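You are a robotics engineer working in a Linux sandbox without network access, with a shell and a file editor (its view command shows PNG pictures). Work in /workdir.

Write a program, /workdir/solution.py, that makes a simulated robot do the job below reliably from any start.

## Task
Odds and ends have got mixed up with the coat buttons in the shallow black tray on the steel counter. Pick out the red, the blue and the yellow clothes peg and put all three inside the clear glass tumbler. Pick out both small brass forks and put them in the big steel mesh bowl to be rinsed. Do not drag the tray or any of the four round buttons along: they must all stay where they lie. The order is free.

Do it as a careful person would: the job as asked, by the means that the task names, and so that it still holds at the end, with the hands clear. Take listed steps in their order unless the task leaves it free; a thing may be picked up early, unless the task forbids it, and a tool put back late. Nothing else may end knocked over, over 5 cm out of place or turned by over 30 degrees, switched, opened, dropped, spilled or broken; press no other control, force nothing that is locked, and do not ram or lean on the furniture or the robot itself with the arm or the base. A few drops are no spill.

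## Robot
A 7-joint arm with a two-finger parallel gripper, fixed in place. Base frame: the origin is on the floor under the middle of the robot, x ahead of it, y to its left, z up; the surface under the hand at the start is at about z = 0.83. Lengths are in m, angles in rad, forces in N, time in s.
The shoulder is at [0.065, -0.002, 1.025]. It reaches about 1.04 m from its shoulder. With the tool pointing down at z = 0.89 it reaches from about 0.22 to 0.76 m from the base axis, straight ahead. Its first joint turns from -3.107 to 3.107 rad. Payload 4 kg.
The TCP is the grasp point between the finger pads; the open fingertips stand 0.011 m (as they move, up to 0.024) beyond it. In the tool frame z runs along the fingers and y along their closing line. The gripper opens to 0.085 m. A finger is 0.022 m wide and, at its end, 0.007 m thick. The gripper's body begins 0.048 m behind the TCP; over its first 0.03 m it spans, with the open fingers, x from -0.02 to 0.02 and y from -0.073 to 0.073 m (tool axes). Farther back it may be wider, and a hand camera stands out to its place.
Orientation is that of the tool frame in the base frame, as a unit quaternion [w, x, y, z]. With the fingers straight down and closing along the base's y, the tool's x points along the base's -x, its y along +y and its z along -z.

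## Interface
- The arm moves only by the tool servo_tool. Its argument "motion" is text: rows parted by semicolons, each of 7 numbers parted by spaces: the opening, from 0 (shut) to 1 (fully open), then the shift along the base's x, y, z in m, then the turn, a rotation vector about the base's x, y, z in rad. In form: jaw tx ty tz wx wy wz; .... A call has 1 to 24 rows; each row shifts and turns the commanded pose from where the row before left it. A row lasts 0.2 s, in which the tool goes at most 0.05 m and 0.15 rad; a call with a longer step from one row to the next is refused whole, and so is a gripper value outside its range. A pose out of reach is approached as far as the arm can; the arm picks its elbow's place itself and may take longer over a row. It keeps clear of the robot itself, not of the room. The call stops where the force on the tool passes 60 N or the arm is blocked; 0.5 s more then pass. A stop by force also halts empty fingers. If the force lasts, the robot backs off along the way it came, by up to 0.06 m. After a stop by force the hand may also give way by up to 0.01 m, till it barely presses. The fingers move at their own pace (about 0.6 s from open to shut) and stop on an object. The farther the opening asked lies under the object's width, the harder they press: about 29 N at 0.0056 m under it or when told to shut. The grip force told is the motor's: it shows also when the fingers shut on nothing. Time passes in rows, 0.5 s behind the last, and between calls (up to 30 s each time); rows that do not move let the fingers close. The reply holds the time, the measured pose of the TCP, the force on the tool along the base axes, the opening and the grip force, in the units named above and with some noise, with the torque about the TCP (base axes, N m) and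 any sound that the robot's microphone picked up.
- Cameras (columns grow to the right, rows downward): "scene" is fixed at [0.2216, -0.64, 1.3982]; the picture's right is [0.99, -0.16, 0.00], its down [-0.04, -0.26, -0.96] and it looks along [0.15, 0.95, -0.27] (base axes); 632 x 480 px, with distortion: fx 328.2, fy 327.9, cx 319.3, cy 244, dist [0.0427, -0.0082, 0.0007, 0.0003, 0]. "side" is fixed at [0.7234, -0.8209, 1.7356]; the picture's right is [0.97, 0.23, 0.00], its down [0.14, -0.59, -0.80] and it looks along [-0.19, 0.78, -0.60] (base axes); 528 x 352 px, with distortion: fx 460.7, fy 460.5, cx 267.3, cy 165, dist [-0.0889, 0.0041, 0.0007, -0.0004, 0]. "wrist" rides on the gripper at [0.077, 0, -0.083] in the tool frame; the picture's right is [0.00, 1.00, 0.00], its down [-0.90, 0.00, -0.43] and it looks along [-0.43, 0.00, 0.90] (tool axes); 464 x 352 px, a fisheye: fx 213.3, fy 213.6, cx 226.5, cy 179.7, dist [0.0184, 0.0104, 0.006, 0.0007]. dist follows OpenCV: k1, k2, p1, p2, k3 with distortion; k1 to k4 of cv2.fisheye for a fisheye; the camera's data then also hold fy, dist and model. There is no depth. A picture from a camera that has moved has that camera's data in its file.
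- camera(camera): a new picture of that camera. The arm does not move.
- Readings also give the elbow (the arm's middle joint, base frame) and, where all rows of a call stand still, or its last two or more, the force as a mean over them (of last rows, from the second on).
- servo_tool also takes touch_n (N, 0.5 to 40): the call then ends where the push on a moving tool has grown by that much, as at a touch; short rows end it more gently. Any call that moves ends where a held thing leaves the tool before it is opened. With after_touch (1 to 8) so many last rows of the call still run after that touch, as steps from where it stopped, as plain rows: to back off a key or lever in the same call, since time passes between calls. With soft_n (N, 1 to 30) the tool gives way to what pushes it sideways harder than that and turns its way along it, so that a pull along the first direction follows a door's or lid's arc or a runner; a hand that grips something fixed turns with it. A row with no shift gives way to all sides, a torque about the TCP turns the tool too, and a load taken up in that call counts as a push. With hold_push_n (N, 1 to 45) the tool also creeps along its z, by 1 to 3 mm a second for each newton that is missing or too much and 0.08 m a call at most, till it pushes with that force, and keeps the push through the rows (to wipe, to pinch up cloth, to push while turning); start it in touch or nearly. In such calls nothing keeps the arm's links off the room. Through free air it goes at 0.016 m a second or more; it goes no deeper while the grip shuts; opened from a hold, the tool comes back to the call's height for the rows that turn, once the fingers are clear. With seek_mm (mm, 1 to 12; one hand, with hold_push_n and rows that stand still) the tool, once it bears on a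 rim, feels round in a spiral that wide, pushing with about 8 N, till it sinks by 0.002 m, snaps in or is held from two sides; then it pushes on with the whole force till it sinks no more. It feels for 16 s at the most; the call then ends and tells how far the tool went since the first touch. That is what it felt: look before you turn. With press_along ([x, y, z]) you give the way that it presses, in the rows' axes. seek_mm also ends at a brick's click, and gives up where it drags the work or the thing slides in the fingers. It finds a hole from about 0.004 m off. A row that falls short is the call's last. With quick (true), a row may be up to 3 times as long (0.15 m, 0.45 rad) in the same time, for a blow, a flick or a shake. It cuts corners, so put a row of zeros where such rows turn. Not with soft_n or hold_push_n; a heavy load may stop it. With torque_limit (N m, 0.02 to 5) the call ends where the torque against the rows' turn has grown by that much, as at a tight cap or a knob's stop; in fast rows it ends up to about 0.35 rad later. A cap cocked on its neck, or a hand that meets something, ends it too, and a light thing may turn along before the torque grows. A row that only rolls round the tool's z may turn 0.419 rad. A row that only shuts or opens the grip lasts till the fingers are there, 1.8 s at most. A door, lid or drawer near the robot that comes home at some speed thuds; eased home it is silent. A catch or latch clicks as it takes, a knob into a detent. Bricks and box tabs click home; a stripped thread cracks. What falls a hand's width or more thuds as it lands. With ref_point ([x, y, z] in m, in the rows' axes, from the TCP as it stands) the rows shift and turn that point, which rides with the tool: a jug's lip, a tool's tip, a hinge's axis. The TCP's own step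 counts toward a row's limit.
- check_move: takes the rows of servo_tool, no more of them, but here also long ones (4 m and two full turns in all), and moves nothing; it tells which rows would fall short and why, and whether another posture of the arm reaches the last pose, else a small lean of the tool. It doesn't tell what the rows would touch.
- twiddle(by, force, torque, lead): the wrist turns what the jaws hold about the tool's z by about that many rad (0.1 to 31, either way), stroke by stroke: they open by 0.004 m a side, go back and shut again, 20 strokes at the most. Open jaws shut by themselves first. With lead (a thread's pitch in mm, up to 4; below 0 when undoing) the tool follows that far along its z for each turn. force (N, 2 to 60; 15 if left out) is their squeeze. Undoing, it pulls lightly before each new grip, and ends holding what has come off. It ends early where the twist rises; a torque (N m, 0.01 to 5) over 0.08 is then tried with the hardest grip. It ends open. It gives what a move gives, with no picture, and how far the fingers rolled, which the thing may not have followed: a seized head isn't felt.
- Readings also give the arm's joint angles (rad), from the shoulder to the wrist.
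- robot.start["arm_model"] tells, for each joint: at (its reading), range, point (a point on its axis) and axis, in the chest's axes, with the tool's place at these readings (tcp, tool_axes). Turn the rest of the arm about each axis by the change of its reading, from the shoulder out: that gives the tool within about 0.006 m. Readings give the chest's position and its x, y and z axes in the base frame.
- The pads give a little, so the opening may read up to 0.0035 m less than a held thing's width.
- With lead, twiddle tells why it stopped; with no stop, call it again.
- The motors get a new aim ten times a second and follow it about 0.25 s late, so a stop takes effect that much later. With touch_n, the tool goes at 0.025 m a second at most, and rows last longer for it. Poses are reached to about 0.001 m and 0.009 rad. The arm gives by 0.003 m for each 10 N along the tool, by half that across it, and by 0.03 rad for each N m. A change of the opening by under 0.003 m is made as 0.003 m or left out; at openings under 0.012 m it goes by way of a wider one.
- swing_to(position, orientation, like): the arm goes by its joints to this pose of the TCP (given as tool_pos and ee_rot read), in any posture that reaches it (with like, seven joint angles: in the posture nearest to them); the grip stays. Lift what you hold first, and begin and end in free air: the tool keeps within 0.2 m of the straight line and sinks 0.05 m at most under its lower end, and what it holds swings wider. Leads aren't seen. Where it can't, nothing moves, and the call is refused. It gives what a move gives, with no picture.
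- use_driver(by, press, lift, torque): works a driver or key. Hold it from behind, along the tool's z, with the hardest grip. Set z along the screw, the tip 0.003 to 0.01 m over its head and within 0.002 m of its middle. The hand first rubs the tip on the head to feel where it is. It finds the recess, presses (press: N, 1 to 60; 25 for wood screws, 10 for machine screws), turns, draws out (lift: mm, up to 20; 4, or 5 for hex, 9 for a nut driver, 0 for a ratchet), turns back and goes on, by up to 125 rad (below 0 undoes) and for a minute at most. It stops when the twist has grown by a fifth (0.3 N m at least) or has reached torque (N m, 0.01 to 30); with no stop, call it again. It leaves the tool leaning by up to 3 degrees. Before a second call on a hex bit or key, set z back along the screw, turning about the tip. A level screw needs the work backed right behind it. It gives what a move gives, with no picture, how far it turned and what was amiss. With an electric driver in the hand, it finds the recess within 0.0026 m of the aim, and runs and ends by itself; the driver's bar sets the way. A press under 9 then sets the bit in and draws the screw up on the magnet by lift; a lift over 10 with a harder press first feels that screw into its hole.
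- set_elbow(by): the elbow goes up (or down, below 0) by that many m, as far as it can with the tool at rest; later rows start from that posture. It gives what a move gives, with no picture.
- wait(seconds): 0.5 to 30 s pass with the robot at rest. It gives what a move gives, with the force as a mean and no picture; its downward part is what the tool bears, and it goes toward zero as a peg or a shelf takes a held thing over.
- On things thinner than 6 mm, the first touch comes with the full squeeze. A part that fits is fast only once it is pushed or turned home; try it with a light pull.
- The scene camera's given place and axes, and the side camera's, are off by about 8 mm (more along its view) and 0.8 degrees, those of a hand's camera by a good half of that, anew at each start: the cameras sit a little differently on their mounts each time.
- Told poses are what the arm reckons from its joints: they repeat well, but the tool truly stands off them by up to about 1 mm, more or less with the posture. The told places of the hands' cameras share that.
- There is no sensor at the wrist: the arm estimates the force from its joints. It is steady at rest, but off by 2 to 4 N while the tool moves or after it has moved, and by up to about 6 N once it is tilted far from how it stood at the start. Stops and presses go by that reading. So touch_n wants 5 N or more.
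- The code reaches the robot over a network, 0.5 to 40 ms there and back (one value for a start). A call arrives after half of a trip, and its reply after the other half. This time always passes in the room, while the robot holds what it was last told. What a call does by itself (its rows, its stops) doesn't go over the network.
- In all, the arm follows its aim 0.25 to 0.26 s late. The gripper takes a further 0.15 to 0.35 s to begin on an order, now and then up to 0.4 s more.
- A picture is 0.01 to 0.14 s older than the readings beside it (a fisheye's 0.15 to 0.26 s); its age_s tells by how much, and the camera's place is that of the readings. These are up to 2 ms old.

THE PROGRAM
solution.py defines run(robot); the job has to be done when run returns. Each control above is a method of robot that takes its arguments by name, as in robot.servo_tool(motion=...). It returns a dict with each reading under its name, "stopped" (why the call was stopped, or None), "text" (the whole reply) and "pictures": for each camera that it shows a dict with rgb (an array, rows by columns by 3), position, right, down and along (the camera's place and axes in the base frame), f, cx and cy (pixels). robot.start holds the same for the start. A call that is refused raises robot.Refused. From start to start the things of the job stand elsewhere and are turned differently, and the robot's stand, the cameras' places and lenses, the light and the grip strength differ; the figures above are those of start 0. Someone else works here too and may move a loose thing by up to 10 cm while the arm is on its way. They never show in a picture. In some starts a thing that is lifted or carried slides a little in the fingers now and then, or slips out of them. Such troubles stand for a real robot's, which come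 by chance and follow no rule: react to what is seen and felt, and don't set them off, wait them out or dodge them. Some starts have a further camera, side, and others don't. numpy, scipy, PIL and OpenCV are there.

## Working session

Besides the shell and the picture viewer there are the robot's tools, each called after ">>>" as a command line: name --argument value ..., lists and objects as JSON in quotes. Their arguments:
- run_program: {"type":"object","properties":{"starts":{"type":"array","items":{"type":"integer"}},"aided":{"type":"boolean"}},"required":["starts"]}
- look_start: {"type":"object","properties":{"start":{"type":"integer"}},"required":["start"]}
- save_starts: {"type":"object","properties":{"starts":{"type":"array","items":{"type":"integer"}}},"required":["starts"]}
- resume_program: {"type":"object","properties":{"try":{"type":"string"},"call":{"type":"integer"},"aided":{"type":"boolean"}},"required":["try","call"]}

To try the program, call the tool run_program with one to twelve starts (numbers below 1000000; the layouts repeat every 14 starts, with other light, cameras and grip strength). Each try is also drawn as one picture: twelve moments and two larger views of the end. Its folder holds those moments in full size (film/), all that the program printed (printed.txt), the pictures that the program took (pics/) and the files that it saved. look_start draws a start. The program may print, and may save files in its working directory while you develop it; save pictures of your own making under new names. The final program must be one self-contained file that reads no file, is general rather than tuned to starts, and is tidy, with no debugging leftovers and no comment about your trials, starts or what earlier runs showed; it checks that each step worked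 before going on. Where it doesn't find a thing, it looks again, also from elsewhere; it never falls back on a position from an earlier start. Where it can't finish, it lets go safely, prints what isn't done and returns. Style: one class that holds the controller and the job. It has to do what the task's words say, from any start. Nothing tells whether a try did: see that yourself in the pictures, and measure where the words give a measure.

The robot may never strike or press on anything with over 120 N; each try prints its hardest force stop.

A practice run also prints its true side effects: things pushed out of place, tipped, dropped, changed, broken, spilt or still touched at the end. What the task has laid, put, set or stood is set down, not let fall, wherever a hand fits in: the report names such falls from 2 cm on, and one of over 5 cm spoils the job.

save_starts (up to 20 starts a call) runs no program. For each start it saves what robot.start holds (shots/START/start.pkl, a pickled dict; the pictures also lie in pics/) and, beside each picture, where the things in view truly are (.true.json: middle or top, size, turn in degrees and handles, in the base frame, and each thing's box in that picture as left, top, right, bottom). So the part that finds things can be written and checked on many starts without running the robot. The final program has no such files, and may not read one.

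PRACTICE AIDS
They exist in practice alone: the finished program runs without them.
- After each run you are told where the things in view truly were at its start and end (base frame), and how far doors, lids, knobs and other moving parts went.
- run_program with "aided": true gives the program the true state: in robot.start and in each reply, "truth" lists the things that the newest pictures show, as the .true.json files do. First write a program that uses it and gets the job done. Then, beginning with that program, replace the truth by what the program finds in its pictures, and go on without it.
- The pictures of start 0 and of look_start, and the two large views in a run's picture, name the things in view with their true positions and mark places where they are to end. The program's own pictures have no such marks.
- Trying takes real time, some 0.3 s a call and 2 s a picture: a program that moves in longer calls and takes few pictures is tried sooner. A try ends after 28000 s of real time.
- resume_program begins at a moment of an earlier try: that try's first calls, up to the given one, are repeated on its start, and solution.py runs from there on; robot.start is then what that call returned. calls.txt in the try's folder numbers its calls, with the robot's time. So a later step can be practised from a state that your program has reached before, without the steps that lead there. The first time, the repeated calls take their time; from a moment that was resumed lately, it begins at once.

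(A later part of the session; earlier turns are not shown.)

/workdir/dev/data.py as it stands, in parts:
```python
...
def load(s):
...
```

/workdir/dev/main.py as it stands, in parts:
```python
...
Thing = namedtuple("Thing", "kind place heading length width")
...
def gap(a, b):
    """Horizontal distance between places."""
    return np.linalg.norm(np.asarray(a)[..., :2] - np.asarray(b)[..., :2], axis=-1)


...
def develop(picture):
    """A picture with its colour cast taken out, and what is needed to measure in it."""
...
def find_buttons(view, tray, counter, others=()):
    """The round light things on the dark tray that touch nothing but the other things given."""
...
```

>>> run_program --starts '[55,56,57,58,59,60,61,62,63,64]'

```text
start 55: the program ran to its end; ended at 242 s after 172 calls; force stops 0; side effects: none; picture: runs/039_start55/film.png
truly, at the start (base frame, m): red clothes peg middle [0.494, 0.077, 0.839], turned -45.0 degrees; glass tumbler middle [0.702, -0.123, 0.885], turned 110.0 degrees; blue clothes peg middle [0.567, 0.013, 0.839], turned 45.0 degrees; yellow clothes peg middle [0.613, 0.194, 0.839], turned 45.0 degrees; brass fruit fork middle [0.672, 0.142, 0.836], turned -15.0 degrees; mesh rinsing bowl middle [0.364, 0.294, 0.893], turned -45.0 degrees; brass fruit fork middle [0.583, 0.11, 0.836], turned -45.0 degrees; grey coat button middle [0.506, 0.025, 0.837], turned -45.0 degrees; white coat button middle [0.523, 0.12, 0.837], turned -45.0 degrees; brown coat button middle [0.643, 0.099, 0.837], turned -45.0 degrees; green coat button middle [0.668, 0.195, 0.837], turned -45.0 degrees; small brown pot lid middle [0.53, 0.474, 1.072], turned -45.0 degrees; chilli flakes jar middle [0.668, 0.414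, 1.182], turned -65.0 degrees; roasted sesame jar middle [0.714, 0.368, 1.182], turned -57.0 degrees; small brown pot middle [0.53, 0.474, 1.006], turned -45.0 degrees; vacuum flask cap middle [0.7, 0.361, 1.075], turned -45.0 degrees
truly, at the end (base frame, m): red clothes peg middle [0.709, -0.11, 0.871], turned -76.0 degrees; glass tumbler middle [0.702, -0.123, 0.885], turned 110.0 degrees; blue clothes peg middle [0.706, -0.128, 0.871], turned 157.0 degrees; yellow clothes peg middle [0.699, -0.116, 0.871], turned 145.0 degrees; brass fruit fork middle [0.351, 0.27, 0.837], turned -15.0 degrees; mesh rinsing bowl middle [0.364, 0.294, 0.893], turned -45.0 degrees; brass fruit fork middle [0.378, 0.316, 0.837], turned -45.0 degrees; grey coat button middle [0.506, 0.025, 0.837], turned -45.0 degrees; white coat button middle [0.523, 0.12, 0.837], turned -45.0 degrees; brown coat button middle [0.643, 0.099, 0.837], turned -45.0 degrees; green coat button middle [0.668, 0.195, 0.837], turned -45.0 degrees; yellow clothes peg one arm middle [0.693, -0.126, 0.873], turned to -0.0 degrees (shut 0.0, open 24.0); blue clothes peg one arm middle [0.702, -0.139, 0.872], turned to -0.0 degrees (shut 0.0, open 24.0); red clothes peg one arm middle [0.716, -0.12, 0.872], turned to -0.0 degrees (shut 0.0, open 24.0); pink scouring wad middle [0.787, -0.267, 0.858]; dish soap block middle [0.834, -0.141, 0.848], turned -45.0 degrees
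truly, parts that move: red clothes peg one arm turns from 0 (shut) to 24 (open) degrees: -0 at the start, -0 to -0 on the way, -0 at the end; blue clothes peg one arm turns from 0 (shut) to 24 (open) degrees: -0 at the start, -0 to -0 on the way, -0 at the end; yellow clothes peg one arm turns from 0 (shut) to 24 (open) degrees: -0 at the start, -0 to -0 on the way, -0 at the end
Setback: it is not where it was
Done.

start 56: the program ran to its end; ended at 230 s after 164 calls; force stops 0; side effects: none; picture: runs/039_start56/film.png
truly, at the start (base frame, m): red clothes peg middle [0.494, 0.077, 0.839], turned -45.0 degrees; glass tumbler middle [0.749, -0.06, 0.885], turned -44.0 degrees; blue clothes peg middle [0.567, 0.013, 0.839], turned 45.0 degrees; yellow clothes peg middle [0.613, 0.193, 0.839], turned 45.0 degrees; brass fruit fork middle [0.672, 0.141, 0.836], turned -15.0 degrees; mesh rinsing bowl middle [0.364, 0.293, 0.893], turned -45.0 degrees; brass fruit fork middle [0.583, 0.11, 0.836], turned -45.0 degrees; grey coat button middle [0.506, 0.025, 0.837], turned -45.0 degrees; white coat button middle [0.523, 0.12, 0.837], turned -45.0 degrees; brown coat button middle [0.643, 0.099, 0.837], turned -45.0 degrees; green coat button middle [0.668, 0.194, 0.837], turned -45.0 degrees; red clothes peg one arm middle [0.502, 0.086, 0.839], turned to -0.0 degrees (shut 0.0, open 24.0); blue clothes peg one arm middle [0.557, 0.021, 0.839], turned to -0.0 degrees (shut 0.0, open 24.0); baking tray middle [0.583, 0.11, 0.842], turned 45.0 degrees
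truly, at the end (base frame, m): red clothes peg middle [0.763, -0.067, 0.871], turned 133.0 degrees; glass tumbler middle [0.749, -0.06, 0.885], turned -45.0 degrees; blue clothes peg middle [0.746, -0.047, 0.871], turned 146.0 degrees; yellow clothes peg middle [0.75, -0.064, 0.871], turned -51.0 degrees; brass fruit fork middle [0.353, 0.272, 0.837], turned -15.0 degrees; mesh rinsing bowl middle [0.364, 0.293, 0.893], turned -45.0 degrees; brass fruit fork middle [0.379, 0.313, 0.837], turned -45.0 degrees; grey coat button middle [0.506, 0.025, 0.837], turned -45.0 degrees; white coat button middle [0.523, 0.12, 0.837], turned -45.0 degrees; brown coat button middle [0.643, 0.099, 0.837], turned -45.0 degrees; green coat button middle [0.668, 0.194, 0.837], turned -45.0 degrees; yellow clothes peg one arm middle [0.741, -0.072, 0.872], turned to -0.0 degrees (shut 0.0, open 24.0); blue clothes peg one arm middle [0.74, -0.057, 0.872], turned to -0.0 degrees (shut 0.0, open 24.0); red clothes peg one arm middle [0.754, -0.075, 0.872], turned to -0.0 degrees (shut 0.0, open 24.0); dish soap block middle [0.834, -0.141, 0.848], turned -45.0 degrees; soap dish middle [0.834, -0.141, 0.838], turned -45.0 degrees
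truly, parts that move: red clothes peg one arm turns from 0 (shut) to 24 (open) degrees: -0 at the start, -0 to -0 on the way, -0 at the end; blue clothes peg one arm turns from 0 (shut) to 24 (open) degrees: -0 at the start, -0 to -0 on the way, -0 at the end; yellow clothes peg one arm turns from 0 (shut) to 24 (open) degrees: -0 at the start, -0 to -0 on the way, -0 at the end
Done.

start 57: the program ran to its end; ended at 231 s after 164 calls; force stops 0; side effects: none; picture: runs/039_start57/film.png
truly, at the start (base frame, m): red clothes peg middle [0.494, 0.077, 0.839], turned -45.0 degrees; glass tumbler middle [0.675, -0.13, 0.885], turned 123.0 degrees; blue clothes peg middle [0.567, 0.013, 0.839], turned 45.0 degrees; yellow clothes peg middle [0.613, 0.193, 0.839], turned 45.0 degrees; brass fruit fork middle [0.672, 0.141, 0.836], turned -15.0 degrees; mesh rinsing bowl middle [0.364, 0.293, 0.893], turned -45.0 degrees; brass fruit fork middle [0.583, 0.11, 0.836], turned -45.0 degrees; grey coat button middle [0.506, 0.025, 0.837], turned -45.0 degrees; white coat button middle [0.523, 0.12, 0.837], turned -45.0 degrees; brown coat button middle [0.643, 0.099, 0.837], turned -45.0 degrees; green coat button middle [0.668, 0.194, 0.837], turned -45.0 degrees
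truly, at the end (base frame, m): red clothes peg middle [0.678, -0.117, 0.871], turned -83.0 degrees; glass tumbler middle [0.675, -0.13, 0.885], turned 123.0 degrees; blue clothes peg middle [0.669, -0.136, 0.871], turned 70.0 degrees; yellow clothes peg middle [0.689, -0.131, 0.871], turned -81.0 degrees; brass fruit fork middle [0.353, 0.273, 0.837], turned -15.0 degrees; mesh rinsing bowl middle [0.364, 0.293, 0.893], turned -45.0 degrees; brass fruit fork middle [0.379, 0.316, 0.837], turned -45.0 degrees; grey coat button middle [0.506, 0.025, 0.837], turned -45.0 degrees; white coat button middle [0.523, 0.12, 0.837], turned -45.0 degrees; brown coat button middle [0.643, 0.099, 0.837], turned -45.0 degrees; green coat button middle [0.668, 0.194, 0.837], turned -45.0 degrees; blue clothes peg one arm middle [0.657, -0.132, 0.873], turned to -0.0 degrees (shut 0.0, open 24.0); red clothes peg one arm middle [0.666, -0.12, 0.872], turned to -0.0 degrees (shut 0.0, open 24.0); yellow clothes peg one arm middle [0.684, -0.142, 0.872], turned to -0.0 degrees (shut 0.0, open 24.0); pink scouring wad middle [0.787, -0.267, 0.858]; dish soap block middle [0.834, -0.141, 0.848], turned -45.0 degrees
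truly, parts that move: red clothes peg one arm turns from 0 (shut) to 24 (open) degrees: -0 at the start, -0 to -0 on the way, -0 at the end; blue clothes peg one arm turns from 0 (shut) to 24 (open) degrees: -0 at the start, -0 to -0 on the way, -0 at the end; yellow clothes peg one arm turns from 0 (shut) to 24 (open) degrees: -0 at the start, -0 to -0 on the way, -0 at the end
Done.

start 58: the program ran to its end; ended at 231 s after 163 calls; force stops 0; side effects: none; picture: runs/039_start58/film.png
truly, at the start (base frame, m): red clothes peg middle [0.459, 0.112, 0.839], turned -45.0 degrees; glass tumbler middle [0.704, 0.013, 0.885], turned -1.0 degrees; blue clothes peg middle [0.531, 0.049, 0.839], turned 45.0 degrees; yellow clothes peg middle [0.577, 0.229, 0.839], turned 45.0 degrees; brass fruit fork middle [0.636, 0.177, 0.836], turned -15.0 degrees; mesh rinsing bowl middle [0.329, 0.329, 0.893], turned -45.0 degrees; brass fruit fork middle [0.548, 0.145, 0.836], turned -45.0 degrees; grey coat button middle [0.47, 0.06, 0.837], turned -45.0 degrees; white coat button middle [0.488, 0.156, 0.837], turned -45.0 degrees; brown coat button middle [0.608, 0.135, 0.837], turned -45.0 degrees; green coat button middle [0.633, 0.23, 0.837], turned -45.0 degrees; red clothes peg one arm middle [0.466, 0.122, 0.839], turned to -0.0 degrees (shut 0.0, open 24.0); blue clothes peg one arm middle [0.522, 0.056, 0.839], turned to -0.0 degrees (shut 0.0, open 24.0); baking tray middle [0.548, 0.145, 0.842], turned 45.0 degrees; yellow clothes peg one arm middle [0.568, 0.237, 0.839], turned to -0.0 degrees (shut 0.0, open 24.0)
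truly, at the end (base frame, m): red clothes peg middle [0.716, 0.006, 0.871], turned 159.0 degrees; glass tumbler middle [0.704, 0.013, 0.885], turned -1.0 degrees; blue clothes peg middle [0.702, 0.03, 0.871], turned -151.0 degrees; yellow clothes peg middle [0.694, 0.018, 0.871], turned 19.0 degrees; brass fruit fork middle [0.317, 0.309, 0.837], turned -15.0 degrees; mesh rinsing bowl middle [0.329, 0.329, 0.893], turned -45.0 degrees; brass fruit fork middle [0.341, 0.351, 0.837], turned -45.0 degrees; grey coat button middle [0.47, 0.06, 0.837], turned -45.0 degrees; white coat button middle [0.488, 0.156, 0.837], turned -45.0 degrees; brown coat button middle [0.608, 0.135, 0.837], turned -45.0 degrees; green coat button middle [0.633, 0.23, 0.837], turned -45.0 degrees; yellow clothes peg one arm middle [0.691, 0.006, 0.872], turned to -0.0 degrees (shut 0.0, open 24.0); red clothes peg one arm middle [0.706, -0.001, 0.872], turned to -0.0 degrees (shut 0.0, open 24.0); blue clothes peg one arm middle [0.708, 0.02, 0.872], turned to -0.0 degrees (shut 0.0, open 24.0); dish soap block middle [0.799, -0.106, 0.848], turned -45.0 degrees; baking tray middle [0.548, 0.145, 0.842], turned 45.0 degrees
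truly, parts that move: red clothes peg one arm turns from 0 (shut) to 24 (open) degrees: -0 at the start, -0 to -0 on the way, -0 at the end; blue clothes peg one arm turns from 0 (shut) to 24 (open) degrees: -0 at the start, -0 to -0 on the way, -0 at the end; yellow clothes peg one arm turns from 0 (shut) to 24 (open) degrees: -0 at the start, -0 to -0 on the way, -0 at the end
Done.

start 59: the program ran to its end; ended at 227 s after 164 calls; force stops 0; side effects: none; picture: runs/039_start59/film.png
truly, at the start (base frame, m): red clothes peg middle [0.404, -0.345, 0.839], turned -90.0 degrees; glass tumbler middle [0.362, -0.601, 0.885], turned -135.0 degrees; blue clothes peg middle [0.41, -0.441, 0.839], turned 0.0 degrees; yellow clothes peg middle [0.57, -0.346, 0.839], turned 0.0 degrees; brass fruit fork middle [0.575, -0.425, 0.836], turned -60.0 degrees; mesh rinsing bowl middle [0.465, -0.1, 0.893], turned -90.0 degrees; brass fruit fork middle [0.49, -0.385, 0.836], turned -90.0 degrees; grey coat button middle [0.375, -0.39, 0.837], turned -90.0 degrees; white coat button middle [0.455, -0.335, 0.837], turned -90.0 degrees; brown coat button middle [0.525, -0.435, 0.837], turned -90.0 degrees; green coat button middle [0.61, -0.385, 0.837], turned -90.0 degrees; red clothes peg one arm middle [0.416, -0.344, 0.839], turned to -0.0 degrees (shut 0.0, open 24.0); blue clothes peg one arm middle [0.409, -0.429, 0.839], turned to -0.0 degrees (shut 0.0, open 24.0); baking tray middle [0.49, -0.385, 0.842], turned 0.0 degrees
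truly, at the end (base frame, m): red clothes peg middle [0.377, -0.597, 0.871], turned -56.0 degrees; glass tumbler middle [0.362, -0.601, 0.885], turned -135.0 degrees; blue clothes peg middle [0.348, -0.602, 0.871], turned 43.0 degrees; yellow clothes peg middle [0.364, -0.592, 0.871], turned -127.0 degrees; brass fruit fork middle [0.482, -0.081, 0.837], turned -60.0 degrees; mesh rinsing bowl middle [0.465, -0.1, 0.893], turned -90.0 degrees; brass fruit fork middle [0.44, -0.095, 0.837], turned -90.0 degrees; grey coat button middle [0.375, -0.39, 0.837], turned -90.0 degrees; white coat button middle [0.455, -0.335, 0.837], turned -90.0 degrees; brown coat button middle [0.525, -0.435, 0.837], turned -90.0 degrees; green coat button middle [0.61, -0.385, 0.837], turned -90.0 degrees; yellow clothes peg one arm middle [0.354, -0.585, 0.873], turned to -0.0 degrees (shut 0.0, open 24.0); blue clothes peg one arm middle [0.356, -0.611, 0.873], turned to -0.0 degrees (shut 0.0, open 24.0); red clothes peg one arm middle [0.374, -0.609, 0.872], turned to -0.0 degrees (shut 0.0, open 24.0); pink scouring wad middle [0.368, -0.796, 0.858]; dish soap block middle [0.49, -0.74, 0.848], turned -90.0 degrees
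truly, parts that move: red clothes peg one arm turns from 0 (shut) to 24 (open) degrees: -0 at the start, -0 to -0 on the way, -0 at the end; blue clothes peg one arm turns from 0 (shut) to 24 (open) degrees: -0 at the start, -0 to -0 on the way, -0 at the end; yellow clothes peg one arm turns from 0 (shut) to 24 (open) degrees: -0 at the start, -0 to -0 on the way, -0 at the end
Done.

start 60: the program ran to its end; ended at 253 s after 177 calls; force stops 0; side effects: none; picture: runs/039_start60/film.png
truly, at the start (base frame, m): red clothes peg middle [0.345, 0.404, 0.839], turned 0.0 degrees; glass tumbler middle [0.586, 0.34, 0.885], turned -85.0 degrees; blue clothes peg middle [0.441, 0.41, 0.839], turned 90.0 degrees; yellow clothes peg middle [0.346, 0.57, 0.839], turned 90.0 degrees; brass fruit fork middle [0.425, 0.575, 0.836], turned 30.0 degrees; mesh rinsing bowl middle [0.1, 0.465, 0.893], turned 0.0 degrees; brass fruit fork middle [0.385, 0.49, 0.836], turned 0.0 degrees; grey coat button middle [0.39, 0.375, 0.837], turned 0.0 degrees; white coat button middle [0.335, 0.455, 0.837], turned 0.0 degrees; brown coat button middle [0.435, 0.525, 0.837], turned 0.0 degrees; green coat button middle [0.385, 0.61, 0.837], turned 0.0 degrees; small brown pot lid middle [0.09, 0.71, 1.072], turned 0.0 degrees; white stew pot lid middle [-0.24, 0.625, 1.026], turned 5.0 degrees; small brown pot middle [0.09, 0.71, 1.006], turned 0.0 degrees; steel plate middle [0.09, 0.71, 0.961], turned 0.0 degrees; white stew pot middle [-0.24, 0.625, 0.948], turned 5.0 degrees
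truly, at the end (base frame, m): red clothes peg middle [0.579, 0.351, 0.871], turned 125.0 degrees; glass tumbler middle [0.586, 0.34, 0.885], turned -85.0 degrees; blue clothes peg middle [0.588, 0.341, 0.871], turned 67.0 degrees; yellow clothes peg middle [0.58, 0.333, 0.871], turned 66.0 degrees; brass fruit fork middle [0.105, 0.442, 0.837], turned 30.0 degrees; mesh rinsing bowl middle [0.1, 0.465, 0.893], turned 0.0 degrees; brass fruit fork middle [0.093, 0.49, 0.837], turned 1.0 degrees; grey coat button middle [0.39, 0.378, 0.837], turned 0.0 degrees; white coat button middle [0.335, 0.458, 0.837], turned 0.0 degrees; brown coat button middle [0.436, 0.528, 0.837], turned 0.0 degrees; green coat button middle [0.386, 0.613, 0.837], turned 0.0 degrees; yellow clothes peg one arm middle [0.59, 0.327, 0.872], turned to -0.0 degrees (shut 0.0, open 24.0); red clothes peg one arm middle [0.571, 0.342, 0.872], turned to -0.0 degrees (shut 0.0, open 24.0); blue clothes peg one arm middle [0.6, 0.345, 0.872], turned to -0.0 degrees (shut 0.0, open 24.0); pink scouring wad middle [0.795, 0.368, 0.858]; baking tray middle [0.386, 0.493, 0.842], turned 90.0 degrees
truly, parts that move: red clothes peg one arm turns from 0 (shut) to 24 (open) degrees: -0 at the start, -0 to -0 on the way, -0 at the end; blue clothes peg one arm turns from 0 (shut) to 24 (open) degrees: -0 at the start, -0 to -0 on the way, -0 at the end; yellow clothes peg one arm turns from 0 (shut) to 24 (open) degrees: -0 at the start, -0 to -0 on the way, -0 at the end
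Done.

start 61: the program ran to its end; ended at 238 s after 169 calls; force stops 0; side effects: none; picture: runs/039_start61/film.png
truly, at the start (base frame, m): red clothes peg middle [0.459, 0.112, 0.839], turned -45.0 degrees; glass tumbler middle [0.597, -0.076, 0.885], turned -57.0 degrees; blue clothes peg middle [0.531, 0.049, 0.839], turned 45.0 degrees; yellow clothes peg middle [0.577, 0.229, 0.839], turned 45.0 degrees; brass fruit fork middle [0.636, 0.177, 0.836], turned -15.0 degrees; mesh rinsing bowl middle [0.329, 0.329, 0.893], turned -45.0 degrees; brass fruit fork middle [0.548, 0.145, 0.836], turned -45.0 degrees; grey coat button middle [0.47, 0.06, 0.837], turned -45.0 degrees; white coat button middle [0.488, 0.156, 0.837], turned -45.0 degrees; brown coat button middle [0.608, 0.134, 0.837], turned -45.0 degrees; green coat button middle [0.633, 0.23, 0.837], turned -45.0 degrees; blue clothes peg one arm middle [0.522, 0.056, 0.839], turned to -0.0 degrees (shut 0.0, open 24.0); red clothes peg one arm middle [0.466, 0.122, 0.839], turned to -0.0 degrees (shut 0.0, open 24.0); baking tray middle [0.548, 0.145, 0.842], turned 45.0 degrees
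truly, at the end (base frame, m): red clothes peg middle [0.593, -0.078, 0.871], turned 104.0 degrees; glass tumbler middle [0.597, -0.076, 0.885], turned -57.0 degrees; blue clothes peg middle [0.591, -0.063, 0.871], turned -40.0 degrees; yellow clothes peg middle [0.609, -0.086, 0.871], turned 128.0 degrees; brass fruit fork middle [0.317, 0.309, 0.837], turned -15.0 degrees; mesh rinsing bowl middle [0.329, 0.329, 0.893], turned -45.0 degrees; brass fruit fork middle [0.343, 0.349, 0.837], turned -45.0 degrees; grey coat button middle [0.47, 0.06, 0.837], turned -45.0 degrees; white coat button middle [0.488, 0.156, 0.837], turned -45.0 degrees; brown coat button middle [0.608, 0.134, 0.837], turned -45.0 degrees; green coat button middle [0.633, 0.23, 0.837], turned -45.0 degrees; blue clothes peg one arm middle [0.583, -0.071, 0.872], turned to -0.0 degrees (shut 0.0, open 24.0); yellow clothes peg one arm middle [0.6, -0.094, 0.873], turned to -0.0 degrees (shut 0.0, open 24.0); red clothes peg one arm middle [0.605, -0.075, 0.873], turned to -0.0 degrees (shut 0.0, open 24.0); baking tray middle [0.548, 0.145, 0.842], turned 45.0 degrees; pink scouring wad middle [0.752, -0.232, 0.858]
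truly, parts that move: blue clothes peg one arm turns from 0 (shut) to 24 (open) degrees: -0 at the start, -0 to -0 on the way, -0 at the end; red clothes peg one arm turns from 0 (shut) to 24 (open) degrees: -0 at the start, -0 to -0 on the way, -0 at the end; yellow clothes peg one arm turns from 0 (shut) to 24 (open) degrees: -0 at the start, -0 to -0 on the way, -0 at the end
Done.

start 62: the program ran to its end; ended at 226 s after 161 calls; force stops 0; side effects: none; picture: runs/039_start62/film.png
truly, at the start (base frame, m): red clothes peg middle [0.404, -0.345, 0.839], turned -90.0 degrees; glass tumbler middle [0.391, -0.608, 0.885], turned -12.0 degrees; blue clothes peg middle [0.41, -0.441, 0.839], turned 0.0 degrees; yellow clothes peg middle [0.57, -0.346, 0.839], turned 0.0 degrees; brass fruit fork middle [0.575, -0.425, 0.836], turned -60.0 degrees; mesh rinsing bowl middle [0.465, -0.1, 0.893], turned -90.0 degrees; brass fruit fork middle [0.49, -0.385, 0.836], turned -90.0 degrees; grey coat button middle [0.375, -0.39, 0.837], turned -90.0 degrees; white coat button middle [0.455, -0.335, 0.837], turned -90.0 degrees; brown coat button middle [0.525, -0.435, 0.837], turned -90.0 degrees; green coat button middle [0.61, -0.385, 0.837], turned -90.0 degrees; white stew pot lid middle [0.625, 0.24, 1.026], turned -85.0 degrees; small brown pot lid middle [0.71, -0.09, 1.072], turned -90.0 degrees; white stew pot middle [0.625, 0.24, 0.948], turned -85.0 degrees; back right burner knob middle [0.221, 0.123, 0.804], turned to 0.0 degrees (shut 0.0, open 160.0); small brown pot middle [0.71, -0.09, 1.006], turned -90.0 degrees
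truly, at the end (base frame, m): red clothes peg middle [0.385, -0.622, 0.871], turned 145.0 degrees; glass tumbler middle [0.391, -0.608, 0.885], turned -12.0 degrees; blue clothes peg middle [0.394, -0.593, 0.871], turned 148.0 degrees; yellow clothes peg middle [0.403, -0.611, 0.871], turned 179.0 degrees; brass fruit fork middle [0.488, -0.084, 0.837], turned -61.0 degrees; mesh rinsing bowl middle [0.465, -0.1, 0.893], turned -90.0 degrees; brass fruit fork middle [0.437, -0.094, 0.837], turned -90.0 degrees; grey coat button middle [0.375, -0.39, 0.837], turned -90.0 degrees; white coat button middle [0.455, -0.335, 0.837], turned -90.0 degrees; brown coat button middle [0.525, -0.435, 0.837], turned -90.0 degrees; green coat button middle [0.61, -0.385, 0.837], turned -90.0 degrees; blue clothes peg one arm middle [0.382, -0.595, 0.872], turned to -0.0 degrees (shut 0.0, open 24.0); red clothes peg one arm middle [0.378, -0.612, 0.872], turned to -0.0 degrees (shut 0.0, open 24.0); yellow clothes peg one arm middle [0.392, -0.606, 0.872], turned to -0.0 degrees (shut 0.0, open 24.0); pink scouring wad middle [0.368, -0.796, 0.858]; dish soap block middle [0.49, -0.74, 0.848], turned -90.0 degrees
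truly, parts that move: back right burner knob turns from 0 (shut) to 160 (open) degrees: 0 at the start, 0 to 0 on the way, 0 at the end; blue clothes peg one arm turns from 0 (shut) to 24 (open) degrees: -0 at the start, -0 to -0 on the way, -0 at the end; red clothes peg one arm turns from 0 (shut) to 24 (open) degrees: -0 at the start, -0 to -0 on the way, -0 at the end; yellow clothes peg one arm turns from 0 (shut) to 24 (open) degrees: -0 at the start, -0 to -0 on the way, -0 at the end
Done.

start 63: the program ran to its end; ended at 234 s after 167 calls; force stops 0; side effects: none; picture: runs/039_start63/film.png
truly, at the start (base frame, m): red clothes peg middle [0.494, 0.077, 0.839], turned -45.0 degrees; glass tumbler middle [0.695, -0.138, 0.885], turned -133.0 degrees; blue clothes peg middle [0.567, 0.013, 0.839], turned 45.0 degrees; yellow clothes peg middle [0.613, 0.193, 0.839], turned 45.0 degrees; brass fruit fork middle [0.672, 0.141, 0.836], turned -15.0 degrees; mesh rinsing bowl middle [0.364, 0.293, 0.893], turned -45.0 degrees; brass fruit fork middle [0.583, 0.11, 0.836], turned -45.0 degrees; grey coat button middle [0.506, 0.025, 0.837], turned -45.0 degrees; white coat button middle [0.523, 0.12, 0.837], turned -45.0 degrees; brown coat button middle [0.643, 0.099, 0.837], turned -45.0 degrees; green coat button middle [0.668, 0.194, 0.837], turned -45.0 degrees; small brown pot lid middle [0.53, 0.474, 1.072], turned -45.0 degrees; small brown pot middle [0.53, 0.474, 1.006], turned -45.0 degrees; chilli flakes jar middle [0.668, 0.414, 1.182], turned -65.0 degrees; steel plate middle [0.53, 0.474, 0.961], turned -45.0 degrees; vacuum flask cap middle [0.7, 0.361, 1.075], turned -45.0 degrees
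truly, at the end (base frame, m): red clothes peg middle [0.698, -0.123, 0.871], turned -38.0 degrees; glass tumbler middle [0.695, -0.138, 0.885], turned -133.0 degrees; blue clothes peg middle [0.689, -0.151, 0.871], turned -26.0 degrees; yellow clothes peg middle [0.702, -0.135, 0.871], turned -30.0 degrees; brass fruit fork middle [0.354, 0.271, 0.837], turned -15.0 degrees; mesh rinsing bowl middle [0.364, 0.293, 0.893], turned -45.0 degrees; brass fruit fork middle [0.376, 0.313, 0.837], turned -45.0 degrees; grey coat button middle [0.506, 0.025, 0.837], turned -45.0 degrees; white coat button middle [0.523, 0.12, 0.837], turned -45.0 degrees; brown coat button middle [0.643, 0.099, 0.837], turned -45.0 degrees; green coat button middle [0.668, 0.194, 0.837], turned -45.0 degrees; blue clothes peg one arm middle [0.688, -0.139, 0.872], turned to -0.0 degrees (shut 0.0, open 24.0); red clothes peg one arm middle [0.686, -0.126, 0.872], turned to -0.0 degrees (shut 0.0, open 24.0); yellow clothes peg one arm middle [0.709, -0.145, 0.872], turned to -0.0 degrees (shut 0.0, open 24.0); pink scouring wad middle [0.787, -0.267, 0.858]; dish soap block middle [0.834, -0.141, 0.848], turned -45.0 degrees
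truly, parts that move: red clothes peg one arm turns from 0 (shut) to 24 (open) degrees: -0 at the start, -0 to -0 on the way, -0 at the end; blue clothes peg one arm turns from 0 (shut) to 24 (open) degrees: -0 at the start, -0 to -0 on the way, -0 at the end; yellow clothes peg one arm turns from 0 (shut) to 24 (open) degrees: -0 at the start, -0 to -0 on the way, -0 at the end
Done.

start 64: the program ran to its end; ended at 235 s after 164 calls; force stops 0; side effects: none; picture: runs/039_start64/film.png
truly, at the start (base frame, m): red clothes peg middle [0.404, -0.345, 0.839], turned -90.0 degrees; glass tumbler middle [0.345, -0.635, 0.885], turned 89.0 degrees; blue clothes peg middle [0.41, -0.441, 0.839], turned 0.0 degrees; yellow clothes peg middle [0.57, -0.346, 0.839], turned 0.0 degrees; brass fruit fork middle [0.575, -0.425, 0.836], turned -60.0 degrees; mesh rinsing bowl middle [0.465, -0.1, 0.893], turned -90.0 degrees; brass fruit fork middle [0.49, -0.385, 0.836], turned -90.0 degrees; grey coat button middle [0.375, -0.39, 0.837], turned -90.0 degrees; white coat button middle [0.455, -0.335, 0.837], turned -90.0 degrees; brown coat button middle [0.525, -0.435, 0.837], turned -90.0 degrees; green coat button middle [0.61, -0.385, 0.837], turned -90.0 degrees; red clothes peg one arm middle [0.416, -0.344, 0.839], turned to -0.0 degrees (shut 0.0, open 24.0); blue clothes peg one arm middle [0.409, -0.429, 0.839], turned to -0.0 degrees (shut 0.0, open 24.0); baking tray middle [0.49, -0.385, 0.842], turned 0.0 degrees; yellow clothes peg one arm middle [0.569, -0.334, 0.839], turned to -0.0 degrees (shut 0.0, open 24.0)
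truly, at the end (base frame, m): red clothes peg middle [0.359, -0.637, 0.871], turned -105.0 degrees; glass tumbler middle [0.345, -0.635, 0.885], turned 89.0 degrees; blue clothes peg middle [0.349, -0.619, 0.871], turned -104.0 degrees; yellow clothes peg middle [0.336, -0.648, 0.871], turned -107.0 degrees; brass fruit fork middle [0.486, -0.084, 0.837], turned -60.0 degrees; mesh rinsing bowl middle [0.465, -0.1, 0.893], turned -90.0 degrees; brass fruit fork middle [0.44, -0.094, 0.837], turned -90.0 degrees; grey coat button middle [0.375, -0.39, 0.837], turned -90.0 degrees; white coat button middle [0.455, -0.335, 0.837], turned -90.0 degrees; brown coat button middle [0.525, -0.435, 0.837], turned -90.0 degrees; green coat button middle [0.61, -0.385, 0.837], turned -90.0 degrees; yellow clothes peg one arm middle [0.33, -0.637, 0.872], turned to -0.0 degrees (shut 0.0, open 24.0); blue clothes peg one arm middle [0.345, -0.63, 0.872], turned to -0.0 degrees (shut 0.0, open 24.0); red clothes peg one arm middle [0.348, -0.642, 0.872], turned to -0.0 degrees (shut 0.0, open 24.0); pink scouring wad middle [0.368, -0.796, 0.858]; dish soap block middle [0.49, -0.74, 0.848], turned -90.0 degrees
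truly, parts that move: red clothes peg one arm turns from 0 (shut) to 24 (open) degrees: -0 at the start, -0 to -0 on the way, -0 at the end; blue clothes peg one arm turns from 0 (shut) to 24 (open) degrees: -0 at the start, -0 to -0 on the way, -0 at the end; yellow clothes peg one arm turns from 0 (shut) to 24 (open) degrees: -0 at the start, -0 to -0 on the way, -0 at the end
Done.
```

```bash
cd /workdir && ls runs/039_start60 && head -c 1200 runs/039_start60/calls.txt; wc runs/039_start60/calls.txt; ls runs/039_start60/pics | head -80 | tr '\n' ' '
```

```text
calls.txt
film
film.png
pics
printed.txt
solution.py
1 5.5 s swing_to
2 6.4 s servo_tool
3 6.4 s camera
4 6.8 s check_move
5 8.9 s servo_tool
6 8.9 s camera
7 9.0 s check_move
8 12.2 s servo_tool
9 12.2 s camera
10 12.2 s check_move
11 16.6 s servo_tool
12 16.6 s camera
13 16.6 s check_move
14 19.6 s servo_tool
15 19.6 s camera
16 21.0 s check_move
17 23.7 s servo_tool
18 23.7 s camera
19 23.8 s check_move
20 26.8 s servo_tool
21 26.8 s camera
22 27.2 s check_move
23 30.5 s servo_tool
24 30.5 s camera
25 31.2 s check_move
26 34.3 s servo_tool
27 34.4 s camera
28 34.5 s check_move
29 36.6 s servo_tool
30 36.6 s camera
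31 37.2 s check_move
32 40.9 s servo_tool
33 40.9 s camera
34 46.0 s servo_tool
35 46.9 s servo_tool
36 48.0 s servo_tool
37 49.5 s servo_tool
38 49.5 s check_move
39 52.9 s servo_tool
40 52.9 s camera
41 54.3 s servo_tool
42 57.7 s servo_tool
43 58.6 s servo_tool
44 59.8 s servo_tool
45 61.3 s servo_tool
46 61.3 s check_move
47 64.8 s servo_tool
48 64.8 s camera
49 65.0 s check_move
50 67.3 s servo_tool
51 67.3 s camera
52 67.7 s check_move
53 70.7 s servo_tool
54 70.7 s camera
55 75.8 s servo_tool
56 76.7 s servo_tool
57 77.8 s servo_tool
58 79.3 s servo_tool
59 79.4 s check_move
60 85.9 s servo_tool
61 85.9 s camera
6 177  708 3710 runs/039_start60/calls.txt
000_scene.json 000_scene.png 000_side.json 000_side.png 000_wrist.json 000_wrist.png 004_wrist.json 004_wrist.png 007_wrist.json 007_wrist.png 011_wrist.json 011_wrist.png 014_wrist.json 014_wrist.png 018_wrist.json 018_wrist.png 021_wrist.json 021_wrist.png 025_wrist.json 025_wrist.png 028_wrist.json 028_wrist.png 032_wrist.json 032_wrist.png 035_wrist.json 035_wrist.png 039_wrist.json 039_wrist.png 048_wrist.json 048_wrist.png 058_wrist.json 058_wrist.png 061_wrist.json 061_wrist.png 065_wrist.json 065_wrist.png 074_wrist.json 074_wrist.png 084_wrist.json 084_wrist.png 087_wrist.json 087_wrist.png 096_wrist.json 096_wrist.png 101_wrist.json 101_wrist.png 106_wrist.json 106_wrist.png 108_wrist.json 108_wrist.png 114_wrist.json 114_wrist.png 118_wrist.json 118_wrist.png 122_wrist.json 122_wrist.png 127_wrist.json 127_wrist.png 132_wrist.json 132_wrist.png 140_wrist.json 140_wrist.png 144_wrist.json 144_wrist.png 147_wrist.json 147_wrist.png 154_wrist.json 154_wrist.png 157_wrist.json 157_wrist.png 164_wrist.json 164_wrist.png 179_wrist.json 179_wrist.png 183_wrist.json 183_wrist.png 188_wrist.json 188_wrist.png 191_wrist.json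 191_wrist.png 
```

```bash
cd /workdir && grep -n -E "TOUCH|glass_peg|bowl_fork|fit_tray|> pick|> lay_in" runs/*_start45/debug.txt | cut -c1-230 | head -70
```

```text
9:    fit_tray  -> (tray([0.4975 -0.3807 0.8300] 0 L320 W240), 0.6411)
27:  fit_tray  -> (tray([0.4915 -0.3860 0.8296] 0 L320 W240), 0.5917)
60:  fit_tray  -> (tray([0.4915 -0.3860 0.8296] 0 L320 W240), 0.6525)
65:> bowl_fork  brass([0.5779 -0.4260 0.8356] -60 L120 W12)
66:  > pick  brass([0.5779 -0.4260 0.8356] -60 L120 W12) top_grasps
77:          #34 servo17 t60.2 [0.5754, -0.4244, 0.8584] F[-0.7, 0.5, 1.7] w0.0205 g0 q[-0.6, 1.0, 0.3, 0.8, -0.3, 1.4, -0.2] stopped in row 14: TOUCH
95:        #42 servo16 t73.6 [0.4868, -0.0806, 0.8603] F[-0.4, 0.7, 1.5] w0.0101 g26 q[-0.0, 0.5, 0.2, 1.8, -0.2, 0.8, -0.7] stopped in row 10: TOUCH
115:  fit_tray  -> (tray([0.4908 -0.3860 0.8296] -0 L320 W240), 0.6533)
120:> bowl_fork  brass([0.4911 -0.3860 0.8356] -90 L122 W13)
121:  > pick  brass([0.4911 -0.3860 0.8356] -90 L122 W13) top_grasps
132:          #55 servo17 t95.6 [0.4912, -0.3845, 0.8581] F[-0.7, 1.3, 2.3] w0.0205 g0 q[-0.3, 0.9, 0.8, 1.3, -0.6, 1.2, -0.4] stopped in row 15: TOUCH
150:        #63 servo16 t108.5 [0.4434, -0.0941, 0.8603] F[-1.2, 0.3, 1.0] w0.0101 g26 q[0.3, 0.5, 0.8, 2.0, -0.5, 0.8, -0.8] stopped in row 11: TOUCH
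170:  fit_tray  -> (tray([0.4908 -0.3860 0.8296] 0 L320 W240), 0.6317)
179:> glass_peg  blue([0.4105 -0.4374 0.8391] 0 L74 W26)
180:  > pick  blue([0.4105 -0.4374 0.8391] 0 L74 W26) nose_grasps
236:  fit_tray  -> (tray([0.4915 -0.3860 0.8296] 0 L320 W240), 0.6522)
241:> glass_peg  yellow([0.5726 -0.3400 0.8391] 0 L74 W27)
242:  > pick  yellow([0.5726 -0.3400 0.8391] 0 L74 W27) nose_grasps
298:  fit_tray  -> (tray([0.4915 -0.3860 0.8296] 0 L320 W240), 0.6599)
303:> glass_peg  red([0.4105 -0.3448 0.8391] -89 L73 W26)
304:  > pick  red([0.4105 -0.3448 0.8391] -89 L73 W26) top_grasps
315:          #123 servo17 t207.5 [0.4115, -0.3267, 0.858] F[-1.9, 1.6, 3.1] w0.0256 g0 q[-0.7, 0.6, 0.1, 1.7, -0.1, 0.9, -0.7] stopped in row 15: TOUCH
321:  > lay_in_tray 
328:          #129 servo17 t220.3 [0.4137, -0.446, 0.859] F[-1.2, 0.0, 2.0] w0.0169 g26 q[-1.0, 0.8, -0.2, 1.3, 0.2, 1.1, 0.8] stopped in row 12: TOUCH
340:  fit_tray  -> (tray([0.4937 -0.3868 0.8296] 0 L320 W240), 0.6518)
345:> glass_peg  red([0.4346 -0.4471 0.8391] 2 L72 W26)
346:  > pick  red([0.4346 -0.4471 0.8391] 2 L72 W26) nose_grasps
404:  fit_tray  -> (tray([0.4930 -0.3852 0.8296] -0 L320 W240), 0.6552)
```

```bash
cd /workdir && sed -n 303,360p runs/*_start45/debug.txt | cut -c1-230; sed -n 110,150p runs/039_start60/calls.txt | tr '\n' ';'
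```

```text
> glass_peg  red([0.4105 -0.3448 0.8391] -89 L73 W26)
  > pick  red([0.4105 -0.3448 0.8391] -89 L73 W26) top_grasps
    > hover_over  red([0.4105 -0.3448 0.8391] -89 L73 W26) top_grasps
      > approach  (P([0.4103 -0.3268 0.8586] -89 0) ..8) 0.0500
        #121 servo20 t202.8 [0.4109, -0.3273, 0.9085] F[0.0, 0.2, 1.2] w0.0281 g0 q[-0.7, 0.5, 0.1, 1.6, -0.1, 1.0, -0.7] 
      < P([0.4103 -0.3268 0.8586] -89 0)
      #122 look
      find_things view122 red -> (red([0.4113 -0.3448 0.8391] -90 L78 W26))
    < (red([0.4113 -0.3448 0.8391] -90 L78 W26), G(P([0.4113 -0.3268 0.8586] -90 0) roll0 o26))
    > settle_at  P([0.4113 -0.3268 0.8586] -90 0)
      > feel_for  P([0.4113 -0.3268 0.8606] -90 0)
        > lower  P([0.4113 -0.3268 0.8606] -90 0) 0.0100
          #123 servo17 t207.5 [0.4115, -0.3267, 0.858] F[-1.9, 1.6, 3.1] w0.0256 g0 q[-0.7, 0.6, 0.1, 1.7, -0.1, 0.9, -0.7] stopped in row 15: TOUCH
        < -0.0026
      < -0.0026
      #124 servo2 t208.5 [0.4116, -0.3266, 0.8589] F[-0.9, 1.0, 0.6] w0.0263 g0 q[-0.7, 0.6, 0.1, 1.7, -0.1, 0.9, -0.7] 
    #125 servo1 t209.6 [0.4116, -0.3267, 0.8591] F[-0.9, 0.7, 0.8] w0.0169 g26 q[-0.7, 0.6, 0.1, 1.7, -0.1, 0.9, -0.7] 
    #126 servo5 t211.1 [0.4115, -0.3261, 0.9094] F[-1.3, 0.4, -1.0] w0.0169 g26 q[-0.7, 0.5, 0.1, 1.6, -0.1, 1.0, -0.7] 
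  > lay_in_tray 
    > approach  (P([0.4136 -0.4460 0.8591] 0 0) ..163) 0.0500
      #128 servo20 t216.2 [0.4127, -0.4467, 0.9094] F[-0.8, 1.6, -0.1] w0.0169 g26 q[-1.0, 0.7, -0.2, 1.2, 0.2, 1.2, 0.8] 
    < P([0.4136 -0.4460 0.8591] 0 0)
    > set_down  P([0.4136 -0.4460 0.8591] 0 0)
      > feel_for  P([0.4136 -0.4460 0.8591] 0 0)
        > lower  P([0.4136 -0.4460 0.8591] 0 0) 0.0100
          #129 servo17 t220.3 [0.4137, -0.446, 0.859] F[-1.2, 0.0, 2.0] w0.0169 g26 q[-1.0, 0.8, -0.2, 1.3, 0.2, 1.1, 0.8] stopped in row 12: TOUCH
        < -0.0001
      < -0.0001
      #130 servo2 t221.2 [0.4137, -0.4459, 0.8599] F[-0.8, 0.1, 0.9] w0.0169 g26 q[-1.0, 0.8, -0.2, 1.3, 0.2, 1.1, 0.8] 
      > release 
        #131 servo1 t222.2 [0.4138, -0.4459, 0.86] F[-0.7, 0.0, 0.9] w0.0263 g0 q[-1.0, 0.8, -0.2, 1.3, 0.2, 1.1, 0.8] 
        #132 servo5 t223.7 [0.4137, -0.4458, 0.9106] F[-0.6, 1.0, -1.0] w0.0263 g0 q[-1.0, 0.7, -0.2, 1.2, 0.2, 1.2, 0.8] 
> inspect_tray  0.0000
  > approach  (P([0.4268 -0.3863 1.0419] 0 25) ..18)
    #134 servo10 t226.9 [0.4269, -0.3863, 1.0412] F[-0.5, 0.3, -0.3] w0.0853 g0 q[-1.3, 0.4, -0.5, 1.5, -0.2, 1.0, 1.0] 
  < P([0.4268 -0.3863 1.0419] 0 25)
  #135 look
  fit_tray  -> (tray([0.4937 -0.3868 0.8296] 0 L320 W240), 0.6518)
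  find_things view135 brass -> ()
  find_things view135 blue -> ()
  find_things view135 yellow -> ()
  find_things view135 red -> (red([0.4346 -0.4471 0.8391] 2 L72 W26))
> glass_peg  red([0.4346 -0.4471 0.8391] 2 L72 W26)
  > pick  red([0.4346 -0.4471 0.8391] 2 L72 W26) nose_grasps
    > hover_over  red([0.4346 -0.4471 0.8391] 2 L72 W26) nose_grasps
      > approach  (P([0.4047 -0.4479 0.8598] 2 42)) 0.0500
        #138 servo10 t230.9 [0.4047, -0.4482, 0.9099] F[-2.5, 2.3, 1.1] w0.0277 g0 q[-1.7, 0.8, -0.7, 1.7, -0.4, 0.6, 1.6] 
      < P([0.4047 -0.4479 0.8598] 2 42)
      #139 look
      find_things view139 red -> (red([0.4345 -0.4463 0.8391] 1 L76 W26))
    < (red([0.4345 -0.4463 0.8391] 1 L76 W26), G(P([0.4046 -0.4470 0.8598] 1 42) roll-0 o28))
    > settle_at  P([0.4046 -0.4470 0.8598] 1 42)
      > lower  P([0.4046 -0.4470 0.8617] 1 42)
        #140 servo9 t234.5 [0.4046, -0.447, 0.8622] F[-2.2, 1.1, 0.9] w0.0277 g0 q[-1.7, 0.9, -0.7, 1.7, -0.4, 0.5, 1.6] 
      < 0.0005
    #141 servo1 t235.7 [0.4045, -0.447, 0.8622] F[-2.4, 1.1, 0.9] w0.0148 g26 q[-1.7, 0.9, -0.7, 1.7, -0.4, 0.5, 1.6] 
    #142 servo5 t237.2 [0.4043, -0.4469, 0.9115] F[-2.5, 1.7, 1.3] w0.0148 g26 q[-1.7, 0.8, -0.7, 1.7, -0.4, 0.6, 1.6] 
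  #143 look
110 155.5 s servo_tool;111 156.4 s servo_tool;112 156.4 s check_move;113 156.5 s check_move;114 161.8 s servo_tool;115 164.1 s servo_tool;116 164.1 s camera;117 164.3 s check_move;118 169.6 s servo_tool;119 170.7 s servo_tool;120 170.8 s camera;121 175.1 s servo_tool;122 175.1 s camera;123 176.4 s servo_tool;124 177.9 s servo_tool;125 177.9 s check_move;126 183.3 s servo_tool;127 184.4 s servo_tool;128 184.4 s camera;129 184.6 s check_move;130 186.7 s servo_tool;131 186.7 s camera;132 189.5 s servo_tool;133 194.4 s swing_to;134 195.3 s servo_tool;135 195.4 s check_move;136 198.1 s servo_tool;137 198.1 s camera;138 202.8 s servo_tool;139 203.7 s servo_tool;140 204.8 s servo_tool;141 206.3 s servo_tool;142 206.8 s check_move;143 210.5 s servo_tool;144 214.8 s servo_tool;145 215.7 s servo_tool;146 216.8 s servo_tool;147 218.3 s servo_tool;148 218.3 s check_move;149 219.8 s servo_tool;150 219.9 s camera;
```

```bash
cd /workdir && cat > dev/t_traymove.py <<'EOF'
import sys, json, glob, numpy as np
from PIL import Image
sys.path.insert(0,'/workdir/dev')
import main as M
run=sys.argv[1]
for f in sorted(glob.glob(f'/workdir/runs/{run}/pics/*_wrist.json')):
    d=json.load(open(f))
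    print(f.split('/')[-1], np.round(d['position'],3), np.round(d['along'],2))
EOF
python3 dev/t_traymove.py 039_start60; grep -n camera runs/039_start60/calls.txt | cut -d: -f2 | cut -d' ' -f1 | tr '\n' ' '
```

```text
000_wrist.json [-0.084  0.376  1.257] [ 0.43  0.   -0.9 ]
004_wrist.json [0.355 0.466 1.27 ] [-0.01 -0.01 -1.  ]
007_wrist.json [0.39  0.452 1.16 ] [-0. -0. -1.]
011_wrist.json [0.437 0.514 1.09 ] [-0.31 -0.13 -0.94]
014_wrist.json [0.41  0.403 1.08 ] [-0.12  0.31 -0.94]
018_wrist.json [0.328 0.493 1.12 ] [ 0.23 -0.14 -0.96]
021_wrist.json [0.165 0.44  1.181] [ 0.01 -0.15 -0.99]
025_wrist.json [0.586 0.442 1.179] [ 0.   -0.15 -0.99]
028_wrist.json [0.096 0.464 1.142] [-0.02 -0.14 -0.99]
032_wrist.json [0.588 0.342 1.12 ] [-0.17 -0.24 -0.96]
035_wrist.json [0.386 0.462 1.151] [-0.   -0.01 -1.  ]
039_wrist.json [0.462 0.49  0.993] [-0.43 -0.   -0.9 ]
048_wrist.json [0.169 0.49  1.09 ] [-0.43 -0.   -0.9 ]
058_wrist.json [0.099 0.464 1.141] [-0.02 -0.14 -0.99]
061_wrist.json [0.386 0.461 1.15 ] [-0.   -0.01 -1.  ]
065_wrist.json [0.492 0.616 0.992] [-0.37 -0.22 -0.9 ]
074_wrist.json [0.17 0.48 1.09] [-0.37 -0.22 -0.9 ]
084_wrist.json [0.097 0.465 1.14 ] [-0.02 -0.14 -0.99]
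087_wrist.json [0.386 0.461 1.151] [-0.   -0.01 -1.  ]
096_wrist.json [0.437 0.363 1.023] [ 0.    0.41 -0.91]
101_wrist.json [0.437 0.363 1.022] [-0.01  0.42 -0.91]
106_wrist.json [0.469 0.373 1.062] [ 0.83 -0.22 -0.51]
108_wrist.json [0.478 0.367 0.996] [ 0.83 -0.22 -0.51]
114_wrist.json [0.589 0.34  1.119] [-0.17 -0.23 -0.96]
118_wrist.json [0.385 0.46  1.151] [ 0. -0. -1.]
122_wrist.json [0.341 0.523 1.021] [-0.01  0.42 -0.91]
127_wrist.json [0.342 0.524 1.023] [-0.01  0.42 -0.91]
132_wrist.json [0.543 0.228 1.068] [ 0.25  0.83 -0.5 ]
140_wrist.json [0.586 0.341 1.122] [-0.18 -0.23 -0.96]
144_wrist.json [0.557 0.223 1.069] [ 0.21  0.83 -0.51]
147_wrist.json [0.551 0.214 1.005] [ 0.22  0.83 -0.51]
154_wrist.json [0.587 0.341 1.12 ] [-0.17 -0.24 -0.96]
157_wrist.json [0.386 0.461 1.151] [-0.   -0.01 -1.  ]
164_wrist.json [0.403 0.409 0.992] [-0.43 -0.   -0.9 ]
179_wrist.json [0.386 0.463 1.15 ] [ 0.   -0.01 -1.  ]
183_wrist.json [0.449 0.407 1.024] [-0.02  0.29 -0.96]
188_wrist.json [0.448 0.406 1.025] [-0.02  0.29 -0.96]
191_wrist.json [0.476 0.406 1.05 ] [ 0.8  -0.45 -0.38]
193_wrist.json [0.463 0.41  0.985] [ 0.8  -0.46 -0.38]
199_wrist.json [0.587 0.342 1.12 ] [-0.17 -0.23 -0.96]
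202_wrist.json [0.384 0.461 1.151] [ 0.   -0.01 -1.  ]
205_wrist.json [0.098 0.465 1.14 ] [-0.02 -0.14 -0.99]
208_wrist.json [0.588 0.342 1.121] [-0.17 -0.23 -0.96]
3 6 9 12 15 18 21 24 27 30 33 40 48 51 54 61 69 72 79 83 87 89 94 97 101 105 109 116 120 122 128 131 137 150 154 158 161 163 168 171 174 177 
```

```bash
cd /workdir && cat > dev/t_traymove.py <<'EOF'
import sys, json, glob, numpy as np
from PIL import Image
sys.path.insert(0,'/workdir/dev')
import main as M
run=sys.argv[1]
cx,cy,h=map(float,sys.argv[2:5])
tray=M.Thing('tray',np.array([cx,cy,0.83]),np.radians(h),0.32,0.24)
for f in sorted(glob.glob(f'/workdir/runs/{run}/pics/*_wrist.json')):
    d=json.load(open(f))
    if M.gap(d['position'],tray.place)>0.2: continue
    d['rgb']=np.array(Image.open(f.replace('.json','.png')).convert('RGB'))
    v=M.develop(d)
    b=M.find_buttons(v,tray,0.83)
    print(f.split('/')[-1][:3], np.round(d['position'],3), [tuple(np.round(x.place[:2]*1000,1).tolist()) for x in b])
EOF
python3 dev/t_traymove.py 039_start60 0.385 0.49 90
```

```text
004 [0.355 0.466 1.27 ] [(395.1, 375.4), (338.9, 455.5), (439.0, 526.3), (388.1, 611.4)]
007 [0.39  0.452 1.16 ] [(394.7, 376.2), (338.8, 456.8), (439.3, 527.9), (388.5, 613.2)]
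011 [0.437 0.514 1.09 ] [(393.9, 371.9), (337.6, 452.0), (437.4, 522.9), (386.2, 607.8)]
014 [0.41  0.403 1.08 ] [(394.3, 377.1), (338.1, 457.2), (438.6, 529.1), (387.3, 614.5)]
018 [0.328 0.493 1.12 ] [(391.1, 378.4), (335.3, 458.5), (435.2, 529.3), (385.0, 614.5)]
035 [0.386 0.462 1.151] [(394.5, 375.9), (338.2, 456.1), (438.3, 527.2), (387.4, 612.4)]
039 [0.462 0.49  0.993] [(392.7, 370.8), (436.5, 521.7), (385.5, 606.8)]
061 [0.386 0.461 1.15 ] [(395.0, 375.6), (339.0, 456.1), (439.3, 527.1), (388.3, 612.5)]
065 [0.492 0.616 0.992] [(438.0, 522.6), (386.5, 607.3)]
087 [0.386 0.461 1.151] [(394.7, 376.1), (338.5, 456.4), (439.0, 527.6), (388.0, 612.9)]
096 [0.437 0.363 1.023] [(338.3, 455.5), (439.0, 527.9), (387.6, 614.1)]
101 [0.437 0.363 1.022] [(338.5, 455.6), (439.0, 528.5), (387.3, 614.9)]
106 [0.469 0.373 1.062] []
108 [0.478 0.367 0.996] []
118 [0.385 0.46  1.151] [(395.1, 375.8), (338.9, 456.0), (439.3, 527.2), (388.3, 612.5)]
122 [0.341 0.523 1.021] [(390.1, 611.7)]
127 [0.342 0.524 1.023] [(390.1, 611.9)]
157 [0.386 0.461 1.151] [(395.0, 376.2), (338.7, 456.4), (438.9, 527.6), (387.8, 613.0)]
164 [0.403 0.409 0.992] [(392.3, 370.9), (336.2, 451.1), (436.4, 523.1), (385.0, 608.4)]
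179 [0.386 0.463 1.15 ] [(395.6, 379.6), (339.0, 459.7), (439.7, 531.4), (388.3, 616.8)]
183 [0.449 0.407 1.024] [(339.1, 457.6), (439.5, 529.8), (388.0, 616.0)]
188 [0.448 0.406 1.025] [(338.6, 457.8), (438.9, 530.3), (387.4, 616.3)]
191 [0.476 0.406 1.05 ] []
193 [0.463 0.41  0.985] []
202 [0.384 0.461 1.151] [(394.8, 379.2), (338.6, 459.3), (438.7, 530.6), (387.9, 615.8)]
```

```bash
cd /workdir && cp solution.py dev/clean_v39.py && cat > solution.py <<'EOF'
def run(robot):
    print(robot.start["text"][:600])
    r = robot.camera(camera="wrist")
    for t in r.get("truth", []):
        if "button" in t["name"] or "tray" in t["name"] or t["name"] == "red clothes peg":
            print(t["name"], t["centre"])
EOF
```

```text
(no output)
```

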